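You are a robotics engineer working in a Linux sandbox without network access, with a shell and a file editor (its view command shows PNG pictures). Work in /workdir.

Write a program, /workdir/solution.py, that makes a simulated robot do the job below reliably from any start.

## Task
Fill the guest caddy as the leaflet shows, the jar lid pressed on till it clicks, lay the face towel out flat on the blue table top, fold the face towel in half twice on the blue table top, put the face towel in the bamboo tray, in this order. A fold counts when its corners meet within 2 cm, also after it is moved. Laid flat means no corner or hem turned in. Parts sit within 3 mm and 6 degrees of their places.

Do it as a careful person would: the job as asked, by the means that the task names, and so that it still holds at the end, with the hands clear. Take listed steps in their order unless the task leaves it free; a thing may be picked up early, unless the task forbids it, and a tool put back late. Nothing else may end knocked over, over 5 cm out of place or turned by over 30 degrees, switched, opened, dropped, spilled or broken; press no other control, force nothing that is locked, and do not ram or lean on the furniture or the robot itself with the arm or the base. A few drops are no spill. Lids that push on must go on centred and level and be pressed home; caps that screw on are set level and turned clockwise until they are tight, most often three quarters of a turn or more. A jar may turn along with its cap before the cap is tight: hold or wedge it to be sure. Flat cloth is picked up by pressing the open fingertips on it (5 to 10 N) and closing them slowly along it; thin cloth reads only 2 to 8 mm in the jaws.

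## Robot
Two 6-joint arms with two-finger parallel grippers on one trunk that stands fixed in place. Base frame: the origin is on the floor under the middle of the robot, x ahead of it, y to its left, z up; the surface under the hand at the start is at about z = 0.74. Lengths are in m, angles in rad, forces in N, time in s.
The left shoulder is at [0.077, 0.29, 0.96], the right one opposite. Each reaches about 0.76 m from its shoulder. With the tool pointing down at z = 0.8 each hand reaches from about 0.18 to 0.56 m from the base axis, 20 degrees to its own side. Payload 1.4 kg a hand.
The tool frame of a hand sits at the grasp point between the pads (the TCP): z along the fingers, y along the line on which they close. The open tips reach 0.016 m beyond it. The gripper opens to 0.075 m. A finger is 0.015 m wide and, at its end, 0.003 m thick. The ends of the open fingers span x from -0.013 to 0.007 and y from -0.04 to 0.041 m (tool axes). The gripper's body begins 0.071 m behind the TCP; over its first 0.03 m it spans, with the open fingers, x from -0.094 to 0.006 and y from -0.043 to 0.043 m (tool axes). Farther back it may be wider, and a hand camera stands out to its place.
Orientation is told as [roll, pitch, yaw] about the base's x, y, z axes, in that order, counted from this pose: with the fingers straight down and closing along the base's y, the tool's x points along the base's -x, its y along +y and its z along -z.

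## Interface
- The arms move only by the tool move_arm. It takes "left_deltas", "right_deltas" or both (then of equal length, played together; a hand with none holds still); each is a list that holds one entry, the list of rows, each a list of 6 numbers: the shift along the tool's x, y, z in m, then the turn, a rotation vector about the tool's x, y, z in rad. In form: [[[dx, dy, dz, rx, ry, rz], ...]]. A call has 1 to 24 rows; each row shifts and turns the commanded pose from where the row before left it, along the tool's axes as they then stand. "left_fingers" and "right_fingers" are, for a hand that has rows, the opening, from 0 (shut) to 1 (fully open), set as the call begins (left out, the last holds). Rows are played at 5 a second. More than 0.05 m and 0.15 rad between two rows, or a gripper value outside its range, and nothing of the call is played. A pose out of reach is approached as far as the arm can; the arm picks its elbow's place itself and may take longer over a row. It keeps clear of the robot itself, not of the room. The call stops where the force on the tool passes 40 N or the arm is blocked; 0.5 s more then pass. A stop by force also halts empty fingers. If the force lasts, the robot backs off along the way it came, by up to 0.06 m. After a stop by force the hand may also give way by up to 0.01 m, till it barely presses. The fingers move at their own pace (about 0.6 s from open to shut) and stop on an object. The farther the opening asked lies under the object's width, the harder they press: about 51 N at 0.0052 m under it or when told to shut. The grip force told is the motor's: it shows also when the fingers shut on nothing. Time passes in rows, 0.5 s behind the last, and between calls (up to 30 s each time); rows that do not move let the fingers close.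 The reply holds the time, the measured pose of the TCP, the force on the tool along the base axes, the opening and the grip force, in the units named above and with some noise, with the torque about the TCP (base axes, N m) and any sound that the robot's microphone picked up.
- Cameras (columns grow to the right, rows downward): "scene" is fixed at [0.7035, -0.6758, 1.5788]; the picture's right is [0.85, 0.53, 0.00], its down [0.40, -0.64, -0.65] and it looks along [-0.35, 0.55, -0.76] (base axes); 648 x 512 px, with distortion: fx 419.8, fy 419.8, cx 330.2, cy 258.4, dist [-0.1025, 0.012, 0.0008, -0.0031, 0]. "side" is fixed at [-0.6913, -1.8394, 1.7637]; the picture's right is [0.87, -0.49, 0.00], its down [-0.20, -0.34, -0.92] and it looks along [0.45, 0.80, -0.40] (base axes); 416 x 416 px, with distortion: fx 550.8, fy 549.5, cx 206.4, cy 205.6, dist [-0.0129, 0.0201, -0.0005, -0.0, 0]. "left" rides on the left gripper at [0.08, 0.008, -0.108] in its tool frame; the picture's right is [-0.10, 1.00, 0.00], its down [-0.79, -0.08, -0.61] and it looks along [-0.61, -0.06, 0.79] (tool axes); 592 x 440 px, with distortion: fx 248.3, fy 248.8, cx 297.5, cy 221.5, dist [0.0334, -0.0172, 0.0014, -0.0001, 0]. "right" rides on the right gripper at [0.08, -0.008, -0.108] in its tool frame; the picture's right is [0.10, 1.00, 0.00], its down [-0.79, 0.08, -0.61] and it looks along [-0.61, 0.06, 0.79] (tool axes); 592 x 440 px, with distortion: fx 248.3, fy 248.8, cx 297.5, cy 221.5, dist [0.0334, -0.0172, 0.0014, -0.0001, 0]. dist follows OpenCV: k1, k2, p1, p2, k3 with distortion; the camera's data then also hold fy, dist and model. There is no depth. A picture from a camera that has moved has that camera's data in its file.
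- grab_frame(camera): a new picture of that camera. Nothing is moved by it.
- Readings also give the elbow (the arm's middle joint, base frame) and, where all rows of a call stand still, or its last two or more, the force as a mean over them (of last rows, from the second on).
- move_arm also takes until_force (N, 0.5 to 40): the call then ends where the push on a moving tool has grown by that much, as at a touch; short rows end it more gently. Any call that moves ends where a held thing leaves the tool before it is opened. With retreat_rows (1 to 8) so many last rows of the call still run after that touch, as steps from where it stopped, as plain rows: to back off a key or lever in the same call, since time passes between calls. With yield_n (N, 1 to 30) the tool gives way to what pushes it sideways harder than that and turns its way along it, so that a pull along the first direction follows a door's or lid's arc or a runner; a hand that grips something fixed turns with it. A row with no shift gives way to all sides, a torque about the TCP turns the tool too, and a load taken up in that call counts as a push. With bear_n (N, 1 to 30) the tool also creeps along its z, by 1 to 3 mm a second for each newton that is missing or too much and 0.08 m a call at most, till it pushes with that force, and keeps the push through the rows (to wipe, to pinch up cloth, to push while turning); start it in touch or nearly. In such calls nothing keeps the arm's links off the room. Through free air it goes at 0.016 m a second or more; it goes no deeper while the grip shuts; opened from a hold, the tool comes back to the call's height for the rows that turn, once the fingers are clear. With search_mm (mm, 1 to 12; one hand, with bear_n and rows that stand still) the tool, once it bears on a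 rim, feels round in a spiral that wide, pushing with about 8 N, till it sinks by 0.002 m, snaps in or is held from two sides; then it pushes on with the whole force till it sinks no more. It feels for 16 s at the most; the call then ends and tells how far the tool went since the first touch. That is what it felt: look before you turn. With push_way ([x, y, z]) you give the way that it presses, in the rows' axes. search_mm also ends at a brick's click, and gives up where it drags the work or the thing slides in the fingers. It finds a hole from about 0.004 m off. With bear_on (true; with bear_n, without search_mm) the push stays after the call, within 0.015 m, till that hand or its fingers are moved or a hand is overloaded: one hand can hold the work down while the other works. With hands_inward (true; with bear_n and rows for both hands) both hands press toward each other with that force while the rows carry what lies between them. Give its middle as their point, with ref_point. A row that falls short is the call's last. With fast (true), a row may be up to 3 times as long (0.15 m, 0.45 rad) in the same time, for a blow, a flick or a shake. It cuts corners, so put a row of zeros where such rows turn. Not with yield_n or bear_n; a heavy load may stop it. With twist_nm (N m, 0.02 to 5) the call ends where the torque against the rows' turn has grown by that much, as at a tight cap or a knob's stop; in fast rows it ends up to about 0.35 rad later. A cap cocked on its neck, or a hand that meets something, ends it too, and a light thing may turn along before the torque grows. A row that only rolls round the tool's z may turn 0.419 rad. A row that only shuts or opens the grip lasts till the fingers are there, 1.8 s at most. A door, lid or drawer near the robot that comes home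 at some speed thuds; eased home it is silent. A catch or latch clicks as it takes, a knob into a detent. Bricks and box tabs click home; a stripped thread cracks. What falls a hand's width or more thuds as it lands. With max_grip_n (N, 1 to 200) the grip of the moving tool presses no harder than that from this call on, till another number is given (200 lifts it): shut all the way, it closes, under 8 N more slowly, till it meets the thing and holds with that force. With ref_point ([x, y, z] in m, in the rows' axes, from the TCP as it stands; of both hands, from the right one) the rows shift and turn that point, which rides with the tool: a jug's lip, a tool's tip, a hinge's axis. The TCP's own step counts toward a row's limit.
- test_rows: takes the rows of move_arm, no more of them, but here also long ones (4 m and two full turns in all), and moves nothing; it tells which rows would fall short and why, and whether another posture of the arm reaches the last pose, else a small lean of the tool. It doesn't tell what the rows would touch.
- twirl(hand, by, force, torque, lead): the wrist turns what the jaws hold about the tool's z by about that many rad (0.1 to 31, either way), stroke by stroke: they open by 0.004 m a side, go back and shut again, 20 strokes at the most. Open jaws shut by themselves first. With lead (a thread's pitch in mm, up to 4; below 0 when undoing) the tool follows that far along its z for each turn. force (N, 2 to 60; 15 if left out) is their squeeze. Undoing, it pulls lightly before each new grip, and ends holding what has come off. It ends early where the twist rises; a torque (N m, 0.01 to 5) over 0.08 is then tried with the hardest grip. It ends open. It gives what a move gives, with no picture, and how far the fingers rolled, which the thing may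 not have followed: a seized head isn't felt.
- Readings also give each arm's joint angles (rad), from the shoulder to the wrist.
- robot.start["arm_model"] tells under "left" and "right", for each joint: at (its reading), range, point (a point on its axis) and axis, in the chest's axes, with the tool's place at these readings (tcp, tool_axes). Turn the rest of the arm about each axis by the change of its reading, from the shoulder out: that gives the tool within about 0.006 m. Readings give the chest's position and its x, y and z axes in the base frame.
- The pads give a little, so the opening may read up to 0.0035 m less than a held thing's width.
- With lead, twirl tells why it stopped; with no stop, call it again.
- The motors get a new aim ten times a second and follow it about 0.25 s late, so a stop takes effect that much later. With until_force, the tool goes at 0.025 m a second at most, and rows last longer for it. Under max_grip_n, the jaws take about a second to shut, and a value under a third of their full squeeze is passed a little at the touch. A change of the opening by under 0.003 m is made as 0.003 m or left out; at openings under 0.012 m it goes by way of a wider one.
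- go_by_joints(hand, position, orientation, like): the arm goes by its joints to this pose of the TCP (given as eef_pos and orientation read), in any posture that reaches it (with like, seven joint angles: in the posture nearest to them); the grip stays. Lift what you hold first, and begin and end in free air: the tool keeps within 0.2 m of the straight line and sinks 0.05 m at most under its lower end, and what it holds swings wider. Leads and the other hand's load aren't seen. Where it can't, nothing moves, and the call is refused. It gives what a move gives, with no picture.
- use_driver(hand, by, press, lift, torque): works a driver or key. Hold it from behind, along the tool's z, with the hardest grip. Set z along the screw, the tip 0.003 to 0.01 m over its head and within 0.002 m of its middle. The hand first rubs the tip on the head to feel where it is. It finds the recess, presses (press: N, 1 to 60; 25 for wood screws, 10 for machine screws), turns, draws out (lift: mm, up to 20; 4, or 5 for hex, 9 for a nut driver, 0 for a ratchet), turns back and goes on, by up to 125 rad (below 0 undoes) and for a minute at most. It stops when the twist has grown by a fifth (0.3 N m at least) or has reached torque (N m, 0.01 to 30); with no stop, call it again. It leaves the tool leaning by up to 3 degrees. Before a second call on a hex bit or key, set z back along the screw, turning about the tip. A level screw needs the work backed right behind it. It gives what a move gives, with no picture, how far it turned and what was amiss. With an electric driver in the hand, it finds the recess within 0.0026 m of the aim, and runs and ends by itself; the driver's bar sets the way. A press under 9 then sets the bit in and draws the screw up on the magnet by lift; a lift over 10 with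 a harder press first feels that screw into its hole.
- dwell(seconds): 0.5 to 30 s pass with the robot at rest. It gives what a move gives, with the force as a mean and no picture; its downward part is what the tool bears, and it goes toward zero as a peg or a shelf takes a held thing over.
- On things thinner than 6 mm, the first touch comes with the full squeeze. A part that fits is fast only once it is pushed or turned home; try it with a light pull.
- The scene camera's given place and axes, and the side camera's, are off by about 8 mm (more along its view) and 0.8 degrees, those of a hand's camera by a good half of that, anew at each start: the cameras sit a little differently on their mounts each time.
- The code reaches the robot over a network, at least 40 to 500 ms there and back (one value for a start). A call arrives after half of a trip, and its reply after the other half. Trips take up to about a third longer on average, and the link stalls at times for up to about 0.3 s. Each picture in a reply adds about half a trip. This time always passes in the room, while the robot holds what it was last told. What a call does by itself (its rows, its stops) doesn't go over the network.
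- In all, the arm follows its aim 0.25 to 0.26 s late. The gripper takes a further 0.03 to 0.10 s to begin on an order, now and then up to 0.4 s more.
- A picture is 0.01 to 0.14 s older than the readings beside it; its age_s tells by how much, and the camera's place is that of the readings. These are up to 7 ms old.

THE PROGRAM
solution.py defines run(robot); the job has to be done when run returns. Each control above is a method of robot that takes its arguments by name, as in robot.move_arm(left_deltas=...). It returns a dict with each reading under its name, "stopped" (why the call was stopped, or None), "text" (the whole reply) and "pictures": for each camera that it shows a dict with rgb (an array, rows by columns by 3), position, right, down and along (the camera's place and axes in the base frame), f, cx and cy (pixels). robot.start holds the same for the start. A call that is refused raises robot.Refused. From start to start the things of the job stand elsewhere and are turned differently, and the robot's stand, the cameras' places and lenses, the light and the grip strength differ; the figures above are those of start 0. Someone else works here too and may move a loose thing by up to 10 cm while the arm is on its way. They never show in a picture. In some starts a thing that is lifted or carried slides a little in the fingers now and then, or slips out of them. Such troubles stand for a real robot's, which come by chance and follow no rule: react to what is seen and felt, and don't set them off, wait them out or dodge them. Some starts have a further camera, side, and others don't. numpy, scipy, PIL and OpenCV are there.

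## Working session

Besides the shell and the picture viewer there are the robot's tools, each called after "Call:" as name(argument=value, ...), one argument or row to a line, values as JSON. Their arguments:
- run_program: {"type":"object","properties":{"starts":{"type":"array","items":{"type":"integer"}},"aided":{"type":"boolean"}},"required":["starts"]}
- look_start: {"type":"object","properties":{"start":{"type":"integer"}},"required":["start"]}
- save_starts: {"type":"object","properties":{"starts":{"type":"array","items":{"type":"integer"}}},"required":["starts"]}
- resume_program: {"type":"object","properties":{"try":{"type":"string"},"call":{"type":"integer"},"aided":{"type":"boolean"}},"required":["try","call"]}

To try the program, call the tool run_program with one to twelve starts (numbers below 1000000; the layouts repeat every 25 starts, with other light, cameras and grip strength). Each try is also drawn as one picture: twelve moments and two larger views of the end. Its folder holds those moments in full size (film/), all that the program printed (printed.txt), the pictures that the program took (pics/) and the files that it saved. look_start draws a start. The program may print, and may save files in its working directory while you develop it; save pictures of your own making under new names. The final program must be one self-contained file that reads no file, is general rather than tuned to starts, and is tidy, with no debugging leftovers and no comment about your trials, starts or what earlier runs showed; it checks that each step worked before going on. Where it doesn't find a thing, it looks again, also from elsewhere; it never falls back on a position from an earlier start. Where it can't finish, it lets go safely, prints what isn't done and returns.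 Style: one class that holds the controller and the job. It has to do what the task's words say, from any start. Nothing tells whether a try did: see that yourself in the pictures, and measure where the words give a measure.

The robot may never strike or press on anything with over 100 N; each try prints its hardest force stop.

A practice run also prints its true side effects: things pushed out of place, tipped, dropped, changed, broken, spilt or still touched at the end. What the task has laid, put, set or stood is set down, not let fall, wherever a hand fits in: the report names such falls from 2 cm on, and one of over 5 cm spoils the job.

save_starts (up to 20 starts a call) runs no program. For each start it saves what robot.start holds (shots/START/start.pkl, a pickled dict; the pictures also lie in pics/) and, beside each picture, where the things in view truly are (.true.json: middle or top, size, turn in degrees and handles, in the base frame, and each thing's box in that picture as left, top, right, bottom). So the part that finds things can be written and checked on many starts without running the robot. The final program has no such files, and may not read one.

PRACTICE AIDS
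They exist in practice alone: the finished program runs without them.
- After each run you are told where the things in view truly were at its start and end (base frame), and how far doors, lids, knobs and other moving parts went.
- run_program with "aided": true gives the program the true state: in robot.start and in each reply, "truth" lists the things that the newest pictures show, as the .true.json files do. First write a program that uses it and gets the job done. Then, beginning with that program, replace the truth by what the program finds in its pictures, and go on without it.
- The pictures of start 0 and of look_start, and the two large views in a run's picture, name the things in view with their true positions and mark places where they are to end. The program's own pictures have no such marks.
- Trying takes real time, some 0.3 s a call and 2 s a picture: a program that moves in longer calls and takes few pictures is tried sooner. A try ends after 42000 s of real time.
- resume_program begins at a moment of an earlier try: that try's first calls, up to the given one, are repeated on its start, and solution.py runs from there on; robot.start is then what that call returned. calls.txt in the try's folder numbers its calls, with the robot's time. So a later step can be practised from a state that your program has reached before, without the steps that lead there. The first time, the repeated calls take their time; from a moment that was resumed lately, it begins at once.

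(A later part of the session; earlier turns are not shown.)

```bash
cd /workdir; wc -l src/*.py; cat src/35_cloth.py
```

```text
    29 src/00_head.py
   139 src/10_geom.py
   117 src/20_shapes.py
   318 src/30_vision.py
   258 src/35_cloth.py
   123 src/37_body.py
   219 src/50_core.py
   130 src/55_move.py
   138 src/57_plan.py
   133 src/60_find.py
   329 src/65_parts.py
   549 src/70_towel.py
    30 src/90_job.py
  2512 total


# ---------------------------------------------------------------------------- cloth

TOWEL = 0.295           # length of a hem
CLOTH = TABLE + 0.004   # level of a single layer
LAYER = 0.006           # how much each layer adds where the cloth lies loosely
PINCH = 0.042           # opening of the fingers as they come down on cloth
INSET = 0.017           # how far inside a corner they come down
DEEP = 0.075            # the same where both are to stand on the top layer, and take that alone
BITE = 0.017            # how much cloth the inner finger draws in as they shut across an edge
DRAG = 0.06             # how far the towel is dragged as it is laid, which unrolls its far hem
PUT_ROLL = 0.5
SHORT = 0.017           # how far short of the lower edge the fingers end the second fold
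ALONG = 0.06            # how far from its hems the folded towel is held
LOOKS = 80              # how often the towel is looked at before the job is given up
SQUARE = np.array([[-0.5, 0.5], [-0.5, -0.5], [0.5, -0.5], [0.5, 0.5]])   # from the near left corner
EDGE = 0.016            # least fall in brightness at a layer's edge
SQUEEZED = {1: 0.0018, 2: 0.0031, 4: 0.007}   # least opening of jaws that hold so many layers
# The stages in which a hand scoops up an edge of so many layers: its opening and roll, and how far
# inside the edge and how high over the table the middle of its fingers' ends is.
SCOOPS = {2: ((0.048, 0.25, 0.015, 0.006), (0.0, 0.25, 0.045, 0.0076)),
          4: ((0.07, 0.19, 0.026, 0.0066), (0.045, 0.31, 0.039, 0.007), (0.028, 0.52, 0.049, 0.007),
              (0.0, 0.52, 0.057, 0.01))}
# Turns of a hand from the way that leads into a corner, each with its cost.  The fingers shut
# square to a hem, since on the slant the weave gives; best across the hem that is lifted.
TWISTS = {-0.8: 0.0, 2.35: 0.1, 0.8: 1.2, -2.35: 1.3}
# How far inside the middle of a side a hand may take it, and how far turned; the best first.
SIDE_HOLDS = sorted(product((0.025, 0.035, 0.045), np.linspace(-0.6, 0.6, 9)),
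                    key=lambda hold: hold[0] + 0.05 * abs(hold[1]))
# How the towel lies when flat, folded once, folded twice and stored: its sides, by how much they may
# be too short and too long, how far its outline may stray from them, how far its layers may end
# apart at the corners where they are free, and the level of its edges.
Lie = namedtuple("Lie", "sides short long stray free gap level")
FLAT = Lie((TOWEL, TOWEL), 0.015, 0.03, 0.0095, {}, None, CLOTH)
HALF = Lie((TOWEL, 0.147), 0.013, 0.012, 0.014, {2: 0.016, 3: 0.016}, None, CLOTH + 0.003)
QUARTER = Lie((0.15, 0.15), 0.02, 0.025, 0.016, {2: 0.019}, 0.018, CLOTH + 0.008)
STORED = Lie((0.15, 0.15), 0.025, 0.022, 0.018, {1: 0.019}, 0.018, CLOTH + 0.012)
PLAN = np.moveaxis(np.mgrid[0.08:0.9:0.001, -0.7:0.5:0.001], 0, -1)


def plan_map(views, images, z):
    """The views' images laid on the level z and blended, and where any view shows that level."""
    coarse = np.dstack([PLAN[2::5, 2::5], np.full_like(PLAN[2::5, 2::5, 0], z)])
    total, weight = np.zeros((2,) + PLAN.shape[:2], np.float32)
    for view, image in zip(views, images):
        pixels, far = (cv2.resize(values.astype(np.float32), PLAN.shape[1::-1])
                       for values in (project(view, coarse), norm(coarse - view.place)))
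        shown = 1 - cv2.dilate(view.own, np.ones((7, 7), np.uint8)).astype(np.float32)
        shown[:2] = shown[-2:] = shown[:, :2] = shown[:, -2:] = 0.0
        trust = sample(shown, pixels) / far ** 8
        total += trust * sample(image.astype(np.float32), pixels)
        weight += trust
    return total / np.maximum(weight, 1e-6), weight > 0


def straight_edge(before, after):
    """The ends of the longest straight line at which one map gives way to the other along x."""
    change = cv2.blur(np.roll(before, 5, 0) * np.roll(after, -5, 0), (3, 5))[:, ::4]
    points = PLAN[:, ::4][(change > 0.4) & (change == maximum_filter1d(change, 15, 0))]
    best = points[:0]
    for yaw in np.arange(-0.6, 0.6, 0.01):
        across = points @ yawed(yaw)[:2, 0]
        counts, limits = np.histogram(across, np.arange(-0.3, 1.2, 0.004))
        mine = points[np.abs(across - limits[np.argmax(counts[1:] + counts[:-1]) + 1]) < 0.005]
        best = max(best, mine, key=len)
    if len(best) < 25:
        return None
    middle, way = line_through(best[np.argsort(best[:, 1])])
    return middle + np.percentile((best - middle) @ way, [2, 98])[:, None] * way


def cloth_outline(views, z=CLOTH):
    """The towel's outline on the table, anticlockwise and a point a millimetre, or None.

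    It holds what all views agree on, which leaves out cloth that only stands in the line of
    sight.  seen tells for each point whether the views show what lies beyond it.
    """
    share, known = np.ones(PLAN.shape[:2], np.float32), np.zeros(PLAN.shape[:2], bool)
    for view in views:
        near = cv2.dilate(colour_mask(view, ["towel"]), np.ones((5, 5), np.uint8)) > 0.5
        yellow, shown = plan_map([view], [np.clip(-view.blue - view.red, 0, 1) * near], z)
        share, known = np.where(shown, np.minimum(share, yellow), share), known | shown
    mask = cv2.GaussianBlur(share * known, (0, 0), 1.0) > 0.5
    mask = cv2.morphologyEx(mask.astype(np.uint8), cv2.MORPH_OPEN, np.ones((3, 3), np.uint8))
    contours = cv2.findContours(mask, cv2.RETR_EXTERNAL, cv2.CHAIN_APPROX_NONE)[0]
    contour = max(contours, key=cv2.contourArea, default=None)
    if contour is None or cv2.contourArea(contour) < 1500:
        return None
    points = PLAN[0, 0] + 0.001 * gaussian_filter1d(contour[:, 0, ::-1].astype(float), 1.5, axis=0,
                                                    mode="wrap")
    area = cv2.contourArea(points.astype(np.float32), oriented=True)
    points = resampled(points if area > 0 else points[::-1], 0.001)[0]
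    known = cv2.erode(known.astype(np.uint8), np.ones((9, 9), np.uint8))
    i, j = np.round((points - PLAN[0, 0]) / 0.001).astype(int).T
    return Record(points=points, seen=known[i, j] > 0, area=abs(area), middle=points.mean(0))


def line_through(points):
    """A point on the line that fits the points best, and its way from the first to the last."""
    middle = points.mean(0)
    way = np.linalg.svd(points - middle, full_matrices=False)[2][0]
    return middle, way * np.sign(way @ (points[-1] - points[0]))


def crossing(line, other):
    (p, way), (q, other_way) = line, other
    normal = turned_left(other_way)
    return p + way * ((q - p) @ normal) / (way @ normal)


def bends(cloth, arm=18):
    """How far the outline turns to the left at each point, judged over arm millimetres."""
    ahead = np.roll(cloth.points, -arm, 0) - cloth.points
    behind = cloth.points - np.roll(cloth.points, arm, 0)
    return np.arctan2((turned_left(behind) * ahead).sum(1), (behind * ahead).sum(1))


def cloth_corners(cloth):
    """The outline's sharp corners in their order, each with the way that leads into the cloth
    and a doubt that it is a true corner which lies flat and alone."""
    turn, wide, corners = bends(cloth), bends(cloth, 45), []
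    for i in np.flatnonzero((turn > 0.7) & (turn == maximum_filter1d(turn, 31, mode="wrap"))):
        around = np.arange(i - 30, i + 31) % len(turn)
        if cloth.seen[around[18:-18]].all():
            points = cloth.points[around]
            inward = unit(unit(points[0] - points[30]) + unit(points[-1] - points[30]))
            doubt = 2 * max(0.0, 1.2 - turn[i], turn[i] - 2.0) + 2 * max(0.0, 1.3 - wide[i])
            corners.append(Record(index=i, xy=points[30], inward=inward, doubt=doubt, turn=turn[i]))
    return corners


def hems(cloth):
    """Pairs of corners that may be the ends of a hem, in the outline's order, each with a doubt."""
    corners, turn, found = cloth_corners(cloth), bends(cloth), []
    for a, b in permutations(corners, 2):
        between = np.arange(a.index, a.index + (b.index - a.index) % len(turn)) % len(turn)
        extra = 0.001 * len(between) - TOWEL
        if abs(extra) < 0.07:
            doubt = (0.8 * (a.doubt + b.doubt) + max(40 * extra, -20 * extra - 0.2, 0.0)
                     + 1.5 * max(0.0, turn[between[20:-20]].max() - 0.3))
            found.append(Record(ends=(a, b), middle=(a.xy + b.xy) / 2, doubt=doubt))
    return found


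def near_corner(view, corner):
    """A sharp corner of a single layer, as a near view shows it."""
    cloth = cloth_outline([view])
    if cloth is not None:
        misfit, xy = min(((norm(c.xy - corner.xy) + 0.015 * (c.doubt + norm(c.inward - corner.inward)),
                           tuple(c.xy)) for c in cloth_corners(cloth)), default=(np.inf, None))
        if misfit < 0.055:
            return np.array(xy)
        if norm(cloth.points - corner.xy).min() < 0.012:
            return corner.xy
    raise Trouble("the towel is not where it was seen")


def square_corner(view, corner, z=CLOTH):
    """Where the outermost edges of all layers would meet at a corner, as a near view shows it."""
    cloth, xy = cloth_outline([view], z), corner.xy
    sides = unit(corner.inward + np.outer([1.0, -1.0], turned_left(corner.inward)))
    for window in (0.08, 0.06, 0.05):
        local = np.empty((0, 2)) if cloth is None else (cloth.points[cloth.seen] - xy) @ sides.T
        local = local[(np.abs(local) < window).all(1)]
        if len(local) < 50:
            raise Trouble("the towel is not where it was seen")
        xy = xy + np.percentile(local, 8, axis=0) @ sides
    return xy


def top_corner(view, corner, z):
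    """The corner of the top layer, near that of all layers.  Its edges are the innermost lines at
    which the cloth gets suddenly darker."""
    shade = np.log(view.rgb[..., :2] + 4).mean(-1) + np.minimum(-view.blue - view.red, 0.5)
    sides = unit(corner.inward + np.outer([1.0, -1.0], turned_left(corner.inward)))
    along, slants = np.arange(0.008, 0.032, 0.001), np.linspace(-0.45, 0.45, 11)
    local = np.array([0.012, 0.012])
    for i in (1, 0, 1):
        across, steps = np.arange(-0.015, (0.028, 0.05)[i], 0.0005), []
        for slant in slants:
            grid = (corner.xy + (across[:, None] + slant * (along - 0.02))[..., None] * sides[i]
                    + (local[1 - i] + along)[:, None] * sides[1 - i])
            strip = sample(shade, project(view, np.insert(grid, 2, z, -1)))
            steps.append(np.percentile(gaussian_filter1d(strip, 2.0, 0, 1), 30, 1))
        step = np.max(steps, 0)
        sharp = step - np.minimum(np.roll(step, 8), np.roll(step, -8)).clip(0.0) > EDGE
        k = max(np.flatnonzero(sharp & (step == maximum_filter1d(step, 9))), default=30)
        local[i] = across[k] - 0.014 * slants[np.argmax(steps, 0)[k]] * (across[k] > 0.008)
    return corner.xy + local @ sides


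def quadrangle(cloth):
    """The four straight sides that fit the outline: their corners in order, and for each corner
    how far the cloth stays away from it; misfit is how far the outline strays from the sides."""
    points = cloth.points
    corners = cv2.boxPoints(cv2.minAreaRect((points * 1000).astype(np.float32))) / 1000.0
    corners = corners[np.argsort([heading(corner - cloth.middle) for corner in corners])]
    for _ in range(3):
        ways = np.roll(corners, -1, 0) - corners
        along = ((points[:, None] - corners) * ways).sum(-1) / norm(ways) ** 2
        off = np.abs(((points[:, None] - corners) * turned_left(unit(ways))).sum(-1))
        sides = []
        for i in range(4):
            mine = (off.argmin(1) == i) & (np.abs(along[:, i] - 0.5) < 0.42) & cloth.seen
            if mine.sum() < 30:
                return None
            sides.append(line_through(points[mine]))
        corners = np.array([crossing(sides[i - 1], sides[i]) for i in range(4)])
    corners = np.roll(corners, -np.argmin(corners @ [1.0, -1.0]), 0)
    return Record(corners=corners, sides=norm(np.roll(corners, -1, 0) - corners),
                  missing=norm(points[:, None] - corners).min(0),
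                  misfit=off.min(1)[cloth.seen].max())


def corners_of(points):
    """The corners of a rectangle, each with the way that halves its angle."""
    inward = unit(unit(np.roll(points, 1, 0) - points) + unit(np.roll(points, -1, 0) - points))
    return [Record(xy=xy, inward=way, turn=np.pi / 2) for xy, way in zip(points, inward)]


def leftwards(corners):
    """The way from the right side of a towel to its left."""
    return unit(corners[0] - corners[1] + corners[3] - corners[2])


def raggedness(cloth, corners, i):
    """How far the layers seem to end apart at a corner, by what is missing of that corner and by
    the steps in its outline."""
    sides = unit(corners[[i - 1, (i + 1) % 4]] - corners[i])
    local = (cloth.points - corners[i]) @ np.linalg.inv(sides)
    local = local[(np.abs(local) < 0.045).all(1)]
    hull = cv2.convexHull(local.astype(np.float32))
    step = max(cv2.pointPolygonTest(hull, point, True) for point in local.tolist())
    return (local - local.min(0)).sum(1).min() + 2 * step


def neat_corners(cloth, lie, slack=0.0):
    """The corners, from near left by way of near right, of a towel that lies neatly so; else None."""
    shape = quadrangle(cloth)
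    if (shape is None or cloth.seen.mean() < 0.9 or shape.misfit > lie.stray + slack
            or shape.missing.max() > 1.2 * lie.stray + slack):
        return None
    extra = shape.sides - np.tile(lie.sides, 2)
    if (extra.min() < -lie.short - slack or extra.max() > lie.long + slack
            or any(raggedness(cloth, shape.corners, i) > most + slack for i, most in lie.free.items())):
        return None
    return shape.corners


def swung(first, last, shares):
    """The two ends of a hem on their way from one place to another, at shares of that way."""
    (a, b), (c, d), shares = np.array(first)[:, :2], np.array(last)[:, :2], np.array(shares)
    angles = heading(b - a) + shares * wrap(heading(d - c) - heading(b - a))
    lengths = norm(b - a) + shares * (norm(d - c) - norm(b - a))
    half = (lengths / 2 * np.array([np.cos(angles), np.sin(angles)])).T
    middles = (a + b + np.outer(shares, c + d - a - b)) / 2
    return middles - half, middles + half
```

```bash
cd /workdir; cat src/70_towel.py
```

```text
    # ------------------------------------------------------------------------ handling cloth

    def see_towel(self, points, z=CLOTH):
        """The towel's whole outline, from as many places as that takes; it is expected at points."""
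        views, cloth = [], None
        for hand in ("right", "left") * 3:
            wider = points + 0.02 * unit(points - points.mean(0))
            self.park(OTHER[hand])
            self.travel({hand: self.vantage(hand, np.insert(wider, 2, TABLE, 1))}, OPENING)
            views.append(self.look(hand))
            cloth = cloth_outline(views, z)
            if cloth is None:
                points = self.towel_place() + [0.03, 0.15 * (len(views) % 3 - 1)]
            elif cloth.seen.mean() < 0.985:
                beyond = cloth.points[~cloth.seen][::5]
                points = np.vstack([beyond + 0.02 * unit(beyond - cloth.middle), cloth.points[::60]])
            elif len(views) < 2 and all(neat_corners(cloth, lie) is None for lie in (FLAT, HALF, QUARTER)):
                points = cloth.points[::20]
            else:
                break
        if cloth is None:
            raise Trouble("cannot find the towel")
        low, high = cloth.points.min(0), cloth.points.max(0)
        self.heap = solid(at((low + high) / 2, TABLE), np.eye(3), (*(high - low) / 2, 0.04))
        return cloth

    def table_edge(self):
        return self.table_front or self.things["tray"].p[0] - SHAPES["tray"].size[0]

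    def towel_place(self):
        """Corners of the freest square for the flat towel: near left, near right, far right and
        far left."""
        solids, best = self.solids(), (-np.inf, None)
        columns = [Record(**{**vars(box), "half": box.half + 0.1 * UP}) for box in solids]
        square = TOWEL * SQUARE
        sheet = block(square[1:3, 0] + [0.0, DRAG / 2], square[2:, 1], (0.0, 0.0), 0.02)
        camera = block((-0.025, 0.045), (0.21, 0.26), (0.075, 0.075))   # as the left side is taken
        shoulders = np.array([self.arms[hand].points[0, :2] for hand in HANDS + HANDS[::-1]])
        front = max(self.table_edge() + 0.01, STAND.half[0] + 0.03)
        wanted = [0.025 if box is self.leaflet else 0.02 + 1.3 * box.half[2] for box in solids]
        for x, y, yaw in product(front + np.arange(0.15, 0.24, 0.005), np.arange(-0.3, 0.15, 0.007),
                                 (0.0, -0.1, 0.1, -0.2)):
            turn = yawed(yaw).T
            corners = square @ turn[:2, :2] + [x, y]
            far = norm(corners - shoulders).max()
            near = corners[:, 0].min()
            value = min(near - front, 0.022) + 0.15 * min(near, 0.28) - 0.4 * max(far - 0.62, 0.0) \
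                - 0.01 * far - 0.04 * abs(yaw)
            if value > best[0]:
                room = gaps(sheet @ turn + [x, y, CLOTH], columns)
                value -= (0.4 * np.maximum(wanted - room, 0) + 2 * np.maximum(0.008 - room, 0)).sum()
                value -= 0.5 * max(0.01 - gaps(camera @ turn + [x, y, CLOTH], solids).min(), 0)
                best = max(best, (value, corners), key=lambda option: option[0])
        return best[1]

    def tip(self, hand):
        p, axes = self.pose(hand)
        return p + axes @ TIP

    def attitude(self, hand):
        """Yaw, pitch and roll of a hand."""
        p, axes = self.pose(hand)
        yaw, roll, back = Rotation.from_matrix(axes @ DOWN).as_euler("ZXY")
        return np.array([self.facing(hand, p, yaw), -back, roll])

    def facing(self, hand, p, yaw):
        """The same yaw, counted within half a turn of the arm's bearing."""
        return self.bearing(hand, p) + wrap(yaw - self.bearing(hand, p))

    def off_tray(self, points):
        """How far each of the points lies outside the tray's rim."""
        tray = self.things["tray"]
        return np.abs((points - tray.p[:2]) @ tray.axes[:2, :2]).max(1) - SHAPES["tray"].size[0]

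    def astride_rim(self, pose, opening):
        """Whether the tray's rim would be between the ends of the open fingers, or under one."""
        p, axes = pose
        off = self.off_tray((p + axes @ TIP + np.outer([-0.5, 0.5], opening * axes[:, 1]))[:, :2])
        return off.min() < 0.007 and off.max() > -0.017

    def spot(self, hand, corners, tip, yaw, roll=0.0, opening=PINCH, pitches=PITCHES, but=()):
        """The fingers' ends at a place by some corners, the hand as upright as can be; or None."""
        yaw = self.facing(hand, tip, yaw)
        for pitch in sorted(pitches, key=abs):
            pose = tip_at(tip, tool_axes(yaw, pitch, roll))
            if not self.astride_rim(pose, opening + 0.008) \
                    and self.room(hand, pose, opening, 0.04, self.solids(*but)) > 0.006:
                return Record(corners=[Record(**vars(corner)) for corner in corners], tip=tip,
                              attitude=np.array([yaw, pitch, roll]),
                              choices=(yaw, roll, opening, pitches, but),
                              cost=abs(pitch) + 0.1 * abs(yaw - self.bearing(hand, tip)))
        return None

    def aloft(self, hand, tips, attitudes):
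        """Poses with the fingers' ends at the tips, leaning where the arm needs it."""
        def pose(i, lean):
            across = turned_left(unit(tips[i][:2] - self.arms[hand].points[0, :2]))
            return tip_at(tips[i], rot(-lean * at(across, 0.0)) @ tool_axes(*attitudes[i]))

        def least_lean(i):
            leans = sorted(np.arange(-0.6, 1.5, 0.1), key=abs)
            for solids in (self.solids("tray"), []):
                for lean in leans:
                    if self.room(hand, pose(i, lean), 0.01, 0.0, solids) > 0.005:
                        return lean
            return 0.0

        leans = np.array([least_lean(i) for i in range(len(tips))])
        slope = 0.1 * np.abs(np.arange(len(tips))[:, None] - np.arange(len(tips)))
        leans = np.maximum((leans - slope).max(1), 0.0) + np.minimum((leans + slope).min(1), 0.0)
        return [pose(i, lean) for i, lean in enumerate(leans)]

    def carry(self, lines, attitudes, step, **options):
        """Takes the fingers' ends along lines of as many points, in step with each other, while
        each hand turns evenly to an attitude."""
        lines = {hand: np.array([self.tip(hand), *line]) for hand, line in lines.items()}
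        turns = {hand: (self.attitude(hand), attitudes[hand]) for hand in lines}
        run = np.cumsum([0.0, *np.max([norm(np.diff(line, axis=0)) for line in lines.values()], 0)])
        count = max(run[-1] / step, *(norm(last - first) / 0.12 for first, last in turns.values()))
        shares = np.linspace(0.0, 1.0, int(count) + 2)[1:]
        stop = self.move({hand: self.aloft(
            hand, np.column_stack([np.interp(shares * run[-1], run, values) for values in line.T]),
            turns[hand][0] + np.outer(shares, turns[hand][1] - turns[hand][0]))
            for hand, line in lines.items()}, step=0.07, **options)
        if stop:
            raise Trouble(stop)

    def sight(self, spots, finder, opening=PINCH):
        """Looks at the spots' corners from just above, and moves the spots along with them.  Gives
        the last view."""
        for _ in range(2):
            self.travel({hand: self.aloft(
                hand, [at(np.mean([c.xy + INSET * c.inward for c in spot.corners], 0), CLOTH + 0.055)],
                [spot.attitude * [1, 1, 0]])[0] for hand, spot in spots.items()}, opening)
            moved = 0.0
            for hand, spot in spots.items():
                view, shifts = self.look(hand), []
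                for corner in spot.corners:
                    with suppress(Trouble):
                        shifts.append(finder(view, corner) - corner.xy)
                if not shifts:
                    raise Trouble("the towel is not where it was seen")
                agree = norm(shifts[0] - shifts[-1]) < 0.018
                shift = np.mean(shifts, 0) if agree else min(shifts, key=norm)
                spot.tip, moved = spot.tip + at(shift, 0.0), max(moved, norm(shift))
                for corner in spot.corners:
                    corner.xy = corner.xy + shift
                spot.attitude = (self.spot(hand, spot.corners, spot.tip, *spot.choices) or spot).attitude
            if moved < 0.015:
                break
        return view

    def press_on(self, poses, opening, force, over):
        """Sets open fingers down at poses, from a well found place so high over them."""
        if any(self.astride_rim(pose, opening) for pose in poses.values()):
            raise Trouble("the towel is too close to the tray's rim")
        self.move({hand: [raised(pose, 0.04), raised(pose, over)] for hand, pose in poses.items()},
                  step=0.02, fingers=dict.fromkeys(poses, opening))
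        for hand, pose in poses.items():
            self.settle(hand, raised(pose, over), 0.0015, 2)
        stop = self.move({hand: [pose] for hand, pose in poses.items()}, step=0.008, press=force,
                         rest=1)
        if stop:
            raise Trouble(stop)

    def holds_cloth(self, hand, layers=1):
        return SQUEEZED[layers] < self.reading[hand + "_opening"] < 0.026

    def pinch(self, spots, finder=near_corner, tries=3, opening=PINCH):
        """Presses the open fingers on the cloth and shuts them; after a miss, farther in."""
        for _ in range(tries):
            self.sight(spots, finder, opening)
            poses = {hand: pose_of(spot) for hand, spot in spots.items()}
            self.press_on(poses, opening, 6.0, 0.03)
            self.grip(dict.fromkeys(spots, 0.0), max_grip_n=50.0)
            self.move({hand: [raised(pose, 0.015)] for hand, pose in poses.items()}, step=0.01)
            spots = {hand: spot for hand, spot in spots.items() if not self.holds_cloth(hand)}
            if not spots:
                return
            self.withdraw(spots)
            for spot in spots.values():
                spot.tip = spot.tip + at(0.006 * np.mean([c.inward for c in spot.corners], 0), 0.0)
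        raise Trouble("missed the towel")

    def scoop(self, corner, inward, along, layers):
        """The right hand takes all layers at an edge, so far along it from a corner.  It leans, so
        that one finger slides under them from outside as the other comes down on them.  Gives the
        hand's yaw and pitch, and the way from the corner to the fingers."""
        hand, stages = "right", SCOOPS[layers]
        sign = np.sign(wrap(heading(inward) - self.bearing(hand, corner + along)))
        opening, roll, depth, height = stages[0]
        spot = self.spot(hand, [Record(xy=corner, inward=unit(inward + unit(along)))],
                         at(corner + along + depth * inward, TABLE + height),
                         heading(sign * inward) - np.pi / 2, sign * roll, opening, but=["tray"])
        if spot is None:
            raise Trouble("no way to take the towel's edge")
        self.park("left")
        self.sight({hand: spot}, partial(square_corner, z=TABLE + 0.002 + layers * LAYER / 2), OPENING)
        self.press_on({hand: pose_of(spot)}, opening, 7.0, 0.004 + layers * LAYER)
        corner = spot.corners[0].xy
        for opening, roll, depth, height in stages[1:]:
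            pose = tip_at(at(corner + along + depth * inward, TABLE + height),
                          tool_axes(*spot.attitude[:2], sign * roll))
            q = reach(self.true_arm(hand), *pose)[0]
            way = q + self.give(hand, q, -7.0 * UP) - self.aims[hand]
            shares = [0.5, 1.0, 1.0] if opening else [0.4, 0.8, 1.0, 1.0, 1.0]
            stop = self.play({hand: self.aims[hand] + np.outer(shares, way)}, {hand: opening},
                             max_grip_n=50.0)
            if stop and SLIPPED not in stop:   # loose cloth may come and go between open fingers
                break
        if stop or not self.holds_cloth(hand, layers):
            self.let_slip({hand: -depth * inward}, 0.8 * stages[0][0])
            raise Trouble(stop or "missed a layer of the towel")
        return spot.attitude[:2], self.tip(hand)[:2] - corner

    def let_slip(self, outwards, opening=0.03):
        """Opens the fingers a little and draws them off the cloth, so far outwards and then up."""
        self.grip(dict.fromkeys(outwards, opening), rows=2)
        self.carry({hand: [self.tip(hand) + at(share * way, rise)
                           for share, rise in ((0.45, 0.003), (1.0, 0.015), (1.3, 0.06))]
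                    for hand, way in outwards.items()},
                   {hand: self.attitude(hand) for hand in outwards}, 0.009)

    def withdraw(self, hands):
        """Opens the fingers and lifts the hands clear of the cloth."""
        self.grip(dict.fromkeys(hands, PINCH), rows=2)
        self.move({hand: [self.lifted(hand, self.pose(hand), 0.84)] for hand in hands}, step=0.02)

    def safely_on_table(self, square, hands):
        """The square; but farther from the table's edge where the hands hold several layers, for the
        towel then hangs doubled and spreads out beyond them."""
        if all(self.reading[hand + "_opening"] < 0.0048 for hand in hands):
            return square
        return square + [max(0.0, self.table_edge() + 0.085 - square[:, 0].min()), 0.0]

    def put_cloth_down(self, square, ends=HANDS):
        """Draws out over the square what still hangs from the hands, and lets go of it; ends
        tells which hand goes to the near left corner and which to the near right."""
        hanging = [hand for hand in HANDS if self.holds_cloth(hand) and self.tip(hand)[2] > TABLE + 0.04]
        lines, ahead = {}, unit(square[3] - square[0])
        for hand, corner in zip(ends, corners_of(self.safely_on_table(square, hanging))):
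            # Cloth that hangs from one corner is drawn on the slant, which squares one of its hems.
            way, most = (ahead, 0.24) if len(hanging) > 1 else (1.13 * corner.inward - 0.2 * ahead, 0.34)
            xy, z = corner.xy + 0.04 * corner.inward, self.tip(hand)[2]
            far = next((far for far in np.arange(min(z - TABLE, most), 0.0, -0.02)
                        if norm(xy + far * way - self.arms[hand].points[0, :2]) < 0.68), 0.0)
            lines[hand] = [at(xy + far * way, z), at(xy, TABLE + 0.02)]
        with suppress(Trouble):
            if hanging:
                self.carry({hand: lines[hand] for hand in hanging},
                           {hand: self.attitude(hand) * [1, 0, 0] for hand in hanging}, 0.02)
        with suppress(Trouble):
            self.withdraw(HANDS)

    # ------------------------------------------------------------------------ spreading the towel

    def take_spot(self, hand, corner, twist, inset=INSET, but=()):
        return self.spot(hand, [corner], at(corner.xy + inset * corner.inward, CLOTH),
                         heading(corner.inward) + SIDE[hand] * twist, but=but)

    def put_spot(self, hand, corner, twist):
        """Where a hand that took a corner with this twist has it just above its place."""
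< truncated lines 264-299 >
        return min(filter(None, plans), key=plan_cost, default=None)

    def best_lay(self, found, square):
        """The plan for the hem that is the surest and the easiest to take; or None."""
        best = (4.0, None)
        for hem in found[:6]:
            plan = hem.doubt < best[0] - 0.2 and self.plan_lay(hem, square)
            if plan and hem.doubt + 0.4 * plan_cost(plan) < best[0]:
                best = hem.doubt + 0.4 * plan_cost(plan), plan
        return best[1]

    def lay(self, plan, square):
        """Lifts the towel by a hem till it hangs, and draws it out on the table towards the robot."""
        takes, puts = ({hand: getattr(plan[hand], end) for hand in HANDS} for end in ("take", "put"))
        ahead = unit(square[3] - square[0])
        lengths = {hand: (square[3] - puts[hand].tip[:2]) @ ahead for hand in HANDS}
        self.pinch(takes)
        shift = (self.safely_on_table(square, HANDS) - square)[0]

        def over(hand, far, height):
            return at(puts[hand].tip[:2] + shift + far * ahead, TABLE + height)

        beyond = next((far for far in np.arange(DRAG + 0.025, -0.03, -0.01) if all(
            norm((over(hand, lengths[hand] + far, 0.0) - self.arms[hand].points[0])[:2]) < 0.695
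            for hand in HANDS)), -0.03)
        lines = swung([self.tip(hand) for hand in HANDS], [over(hand, 0.12, 0.0) for hand in HANDS],
                      (0.0, 0.3, 0.65, 1.0))
        tops = {hand: np.array([(self.bearing(hand, over(hand, 0.3, 0.0)) + 2 * put.attitude[0]) / 3,
                                0.0, 0.0]) for hand, put in puts.items()}
        self.carry({hand: [*map(at, line, TABLE + np.array([0.06, 0.11, 0.15, 0.19])),
                           over(hand, 0.2, 0.33), over(hand, lengths[hand] + beyond, 0.31)]
                    for hand, line in zip(HANDS, lines)}, tops, 0.025, rest=6)
        self.carry({hand: [over(hand, *station) for station in (
            (length + beyond, length + 0.025), (length + beyond - 0.005, length + 0.01),
            (length + beyond - 0.105, length - 0.035), (0.05, 0.04), (0.02, 0.02), (0.0, 0.015))]
            for hand, length in lengths.items()}, {hand: puts[hand].attitude for hand in HANDS}, 0.02)
        self.let_slip({hand: put.outward for hand, put in puts.items()})

    def tug(self, corners, square, height, inset=INSET + 0.004, end=None):
        """Lifts the towel so high by the first of the corners that a hand can take, and draws it
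        to an end of the square's near side, by default that hand's own.  Gives that hand."""
        for corner in corners:
            hands = sorted(HANDS, key=lambda hand: norm(self.arms[hand].points[0, :2] - corner.xy))
            takes = [(take.cost + TWISTS[twist] + hands.index(hand), hand, take)
                     for hand, twist in product(hands, TWISTS)
                     if (take := self.take_spot(hand, corner, twist, inset, ["tray"]))]
            if takes:
                _, hand, take = min(takes, key=lambda option: option[0])
                self.tried.append(corner.xy)
                self.park(OTHER[hand])
                self.pinch({hand: take})
                xy, middle = self.tip(hand)[:2], square.mean(0)
                yaw = self.bearing(hand, middle) if height > 0.1 else take.attitude[0]
                self.carry({hand: [at(xy + share * height * (middle - xy), TABLE + rise * height)
                                   for share, rise in ((0.8, 0.4), (2.0, 1.0))]},
                           {hand: np.array([yaw, 0.0, 0.0])}, 0.025)
                self.put_cloth_down(square + [inset - INSET, 0.0], HANDS[::1 if end in (None, hand) else -1])
                return hand
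        raise Trouble("no way to take the towel")

    def times_tried(self, xy):
        return sum(norm(xy - place) < 0.04 for place in self.tried)

    def shake_out(self, cloth, square, avoided, inset=INSET + 0.004):
        """Lets the towel hang from a corner that lies far from a place, and draws it out anew."""
        corners = cloth_corners(cloth) + [Record(xy=xy, inward=unit(cloth.middle - xy), doubt=3.0)
                                          for xy in cloth.points[::80]]
        corners.sort(key=lambda c: c.doubt + 2 * self.times_tried(c.xy) - 10 * norm(c.xy - avoided))
        self.tried = [self.tip(self.tug(corners, square, 0.36, inset))[:2]]

    def spread_out(self, cloth, square):
        """One step towards a flat towel: lays it out by a hem, draws in a hem that is too far off,
        or shakes it out by the end that trailed, which is a true corner as a rule."""
        share, found = cloth.area / TOWEL ** 2, hems(cloth)
        for hem in found:   # what has left the towel far from flat was rather a crease than a hem
            hem.doubt += self.times_tried(hem.middle) * np.interp(share, [0.8, 0.93], [2.1, 0.25])
        found.sort(key=lambda hem: hem.doubt)
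        near = [hem for hem in found[:2] if hem.doubt < 2.0
                and unit(hem.ends[1].xy - hem.ends[0].xy) @ unit(square[1] - square[0]) > 0.5]
        plan = self.best_lay(found, square)
        if plan:
            self.tried.append(np.mean([plan[hand].take.corners[0].xy for hand in HANDS], 0))
            self.lay(plan, square)
            self.tried += 2 * [square[:2].mean(0)]
        elif near:
            self.tried.append(near[0].middle)
            hand, corner = max(zip(HANDS, near[0].ends),
                               key=lambda end: norm(self.arms[end[0]].points[0, :2] - end[1].xy))
            self.tug([corner], square, 0.05, end=hand)
        elif len(self.tried) > 2 and share < 0.56:   # it lies doubled
            self.shake_out(cloth, square, self.tried[-1], DEEP)
        else:
            self.shake_out(cloth, square, self.tried[-1] if self.tried else cloth.middle)

    # ------------------------------------------------------------------------ folding the towel

    def crease_place(self, square):
        """The middle of the first crease and the way from there to the hems: close to the tray,
        and turned where the right hand needs that to get round the left end."""
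        rim = self.things["tray"].p[1] + SHAPES["tray"].size[1]
        ahead = yawed(np.clip(2.5 * (rim + 0.34), 0.0, 0.3))[:2, 0]
        corner = [max(square[:2, 0].min(), STAND.half[0] + 0.15) + TOWEL * ahead[1],
                  max(rim + 0.045 - 0.075 * ahead[1], -0.36)]
        return corner + TOWEL / 2 * turned_left(ahead), ahead

    def side_spot(self, hand, near, far, inward):
        """Where a hand draws up a ridge across the middle of the side between two corners."""
        middle, away = (near.xy + far.xy) / 2, unit(far.xy - near.xy)
        ends = [Record(xy=middle + sign * 0.151 * away, inward=end.inward)
                for sign, end in ((-1, near), (1, far))]
        for inset, twist in SIDE_HOLDS:
            spot = self.spot(hand, ends, at(middle + inset * inward + 0.002 * away, CLOTH),
                             heading(inward) + twist, pitches=(0.3, 0.45, 0.6, 0.7))
            if spot:
                return spot
        raise Trouble("no way to take the towel's side")

    def fold_once(self, flat, square):
        """Both hands lift the towel by the middles of its sides and lay it down doubled, its
        crease towards the robot.  Gives the corners where it is to be expected."""
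        corners, across = corners_of(flat), leftwards(flat)
        spots = {"left": self.side_spot("left", corners[0], corners[3], -across),
                 "right": self.side_spot("right", corners[1], corners[2], across)}
        self.pinch(spots, square_corner, 1, 0.04)
        if any(self.reading[hand + "_opening"] > 0.0065 for hand in HANDS):
            raise Trouble("the towel is pleated between the fingers")
        span = norm(self.tip("left") - self.tip("right"))
        crease, ahead = self.crease_place(square)
        left = turned_left(ahead)

        def along(*stations):
            return {hand: [at(crease + SIDE[hand] * span / 2 * left + far * ahead, TABLE + height)
                           for far, height in stations] for hand in HANDS}

        def leaning(roll):
            return {hand: np.array([heading(ahead) - SIDE[hand] * np.pi / 2, spot.attitude[1],
                                    SIDE[hand] * roll]) for hand, spot in spots.items()}

        lines = swung([self.tip(hand) for hand in HANDS],
                      [line[0] for line in along((0.235, 0.0)).values()], (0.0, 0.0, 0.3, 0.65, 1.0))
        self.carry({hand: [*map(at, line, TABLE + np.array([0.06, 0.15, 0.165, 0.165, 0.165]))]
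                    for hand, line in zip(HANDS, lines)}, leaning(0.2), 0.015, rest=6)
        self.carry(along((0.225, 0.15), (0.155, 0.118), (0.118, 0.1)), leaning(0.55), 0.012)
        self.carry(along((0.058, 0.045), (0.03, 0.024), (0.005, 0.016)), leaning(0.7), 0.012)
        self.let_slip({hand: -0.025 * ahead + SIDE[hand] * 0.012 * left for hand in HANDS})
        return crease + TOWEL / 2 * np.array([left, -left, ahead - left, ahead + left])

    def fold_again(self, half, square):
        """The right hand turns the left half of the doubled towel over onto the right half."""
        hand, left = "right", unit(half[0] - half[1])
        ahead = -turned_left(left)
        attitude, grip = self.scoop(half[3], -left, -0.05 * ahead, 2)
        goal, start = Record(xy=half[2], inward=unit(left - ahead)), self.tip(hand)

        def arc(shares):
            end = at(start[:2] + ((goal.xy - start[:2]) @ left + SHORT) * left, TABLE + 0.02)
            return [start + share * (end - start) + 0.095 * np.sin(np.pi * share) * UP
                    for share in shares]

        def leaning(roll):
            return {hand: np.array([*attitude, roll])}

        put_roll = next((roll for roll in np.arange(0.85, 0.35, -0.1) if self.room(
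            hand, tip_at(arc([1.0])[0], tool_axes(*leaning(roll)[hand])), 0.024, 0.0,
            self.solids()) > 0.003), 0.35)
        self.carry({hand: arc(np.linspace(0.05, 0.5, 10))}, leaning(0.25), 0.015)
        goal.xy = square_corner(self.look(hand), goal, HALF.level)
        self.carry({hand: arc(np.linspace(0.55, 1.0, 10))}, leaning(put_roll), 0.012)
        self.settle(hand, tip_at(arc([1.0])[0], tool_axes(*leaning(put_roll)[hand])), 0.002, 2)
        self.let_slip({hand: (grip @ left - 0.004) * left}, 0.024)
        return goal.xy + TOWEL / 2 * np.array([left - ahead, -ahead, 0 * ahead, left])

    def layer_gap(self, quarter, lie):
        """The way from where the outermost layers of the folded towel end to the corner of its top
        layer, at the corner where they are free."""
        quarter = np.roll(quarter, 2 - min(lie.free), 0)
        spot = self.spot("right", [corners_of(quarter)[2]], at(quarter.mean(0), lie.level),
                         heading(leftwards(quarter)) - np.pi / 2, but=["tray"])
        if spot is None:
            raise Trouble("no way to look at the towel's corners")
        view = self.sight({"right": spot}, partial(square_corner, z=lie.level + 0.002), OPENING)
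        return top_corner(view, spot.corners[0], lie.level + 0.009) - spot.corners[0].xy

    def put_in_tray(self, quarter, square):
        """Lifts the folded towel by its open side and draws it out in the tray."""
        hand, above = "right", self.things["tray"].p + [-0.07, 0.0, 0.22]
        self.travel({hand: self.lifted(hand, (above, tool_axes(0.0, 0.1)), 0.0)}, OPENING)
        if "tray" not in self.look(hand).landmarks:
            del self.things["tray"]
            self.find(["tray"], [hand])
        tray, inward = self.things["tray"], leftwards(quarter)
        ahead, left = yawed(wrap(heading(tray.axes[:, 0]), np.pi / 2) - np.pi / 2)[:2, :2].T
        (yaw, pitch), grip = self.scoop(quarter[2], inward, ALONG * turned_left(inward), 4)
        bite, beside = grip @ inward, grip @ turned_left(inward)
        hanging, end = 0.15 - bite, tray.p[:2] + (0.078 - beside) * ahead + (bite - 0.075) * left
        self.carry({hand: [self.tip(hand) + at(far * inward, height) for far, height in
                           ((0.02, 0.06), (0.07, hanging + 0.01), (0.09, hanging + 0.06))]},
                   {hand: np.array([yaw, pitch, 0.22])}, 0.015)

        def lead(stations, roll, step, **options):
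            if not self.holds_cloth(hand, 4):
                raise Trouble("a layer of the towel has slipped out")
            self.carry({hand: [at(end + share * hanging * left, TABLE + height)
                               for share, height in stations]},
                       {hand: np.array([heading(ahead), pitch, roll])}, step, **options)

        lead([(1.12, hanging + 0.06)], 0.3, 0.02, rest=3)
        lead([(1.12, hanging + 0.03), (0.87, 0.92 * hanging), (0.38, 0.48 * hanging), (0.13, 0.035),
              (0.0, 0.027)], PUT_ROLL, 0.012)
        self.let_slip({hand: -0.04 * left}, 0.055)
        return tray.p[:2] + 0.17 * SQUARE

    def in_place(self, cloth, lie, slack):
        """Whether the towel is in the tray when stored, and else wholly on the table."""
        off = self.off_tray(cloth.points)
        if lie is STORED:
            return off.max() < 0.003 + slack
        overhang = (self.table_front or 0.0) - cloth.points[:, 0].min()
        return max(overhang - 0.005, -off.min()) < 4 * slack + 0.01 * (lie is not FLAT)

    def do_towel(self):
        """Looks after each step whether the towel lies as it should.  A step that has left it as it
        was is tried again; where it has come to lie otherwise, all begins anew."""
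        lies, steps = (FLAT, HALF, QUARTER, STORED), (self.fold_once, self.fold_again, self.put_in_tray)
        square = self.towel_place()
        points, done, tries = square + [0.04, 0.0], 0, 0
        for look in range(LOOKS):
            lie, slack = lies[done], 0.0002 * max(look - LOOKS / 2, 0)
            try:
                cloth = self.see_towel(points, lie.level)
                points, corners = cloth.points[::20], neat_corners(cloth, lie, slack)
                tries += 1
                if (corners is not None and self.in_place(cloth, lie, slack) and tries < 5
                        and (not lie.gap or norm(self.layer_gap(corners, lie)) < lie.gap + slack)):
                    if lie is STORED:
                        return
                    self.tried = []
                    points = steps[done](corners, square)
                    done, tries = done + 1, 0
                    continue
                points = square = self.towel_place()
                done, tries = 0, 0
                if lie is FLAT:
                    self.spread_out(cloth, square)
                else:   # by the corner at which its layers are free
                    self.shake_out(cloth, square, cloth.middle + [-0.1 if 2 in lie.free else 0.1, 0.1], DEEP)
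            except Trouble as trouble:
                print("Towel:", trouble)
                self.put_cloth_down(square)
        raise Trouble("the towel is not folded and in the tray")
```

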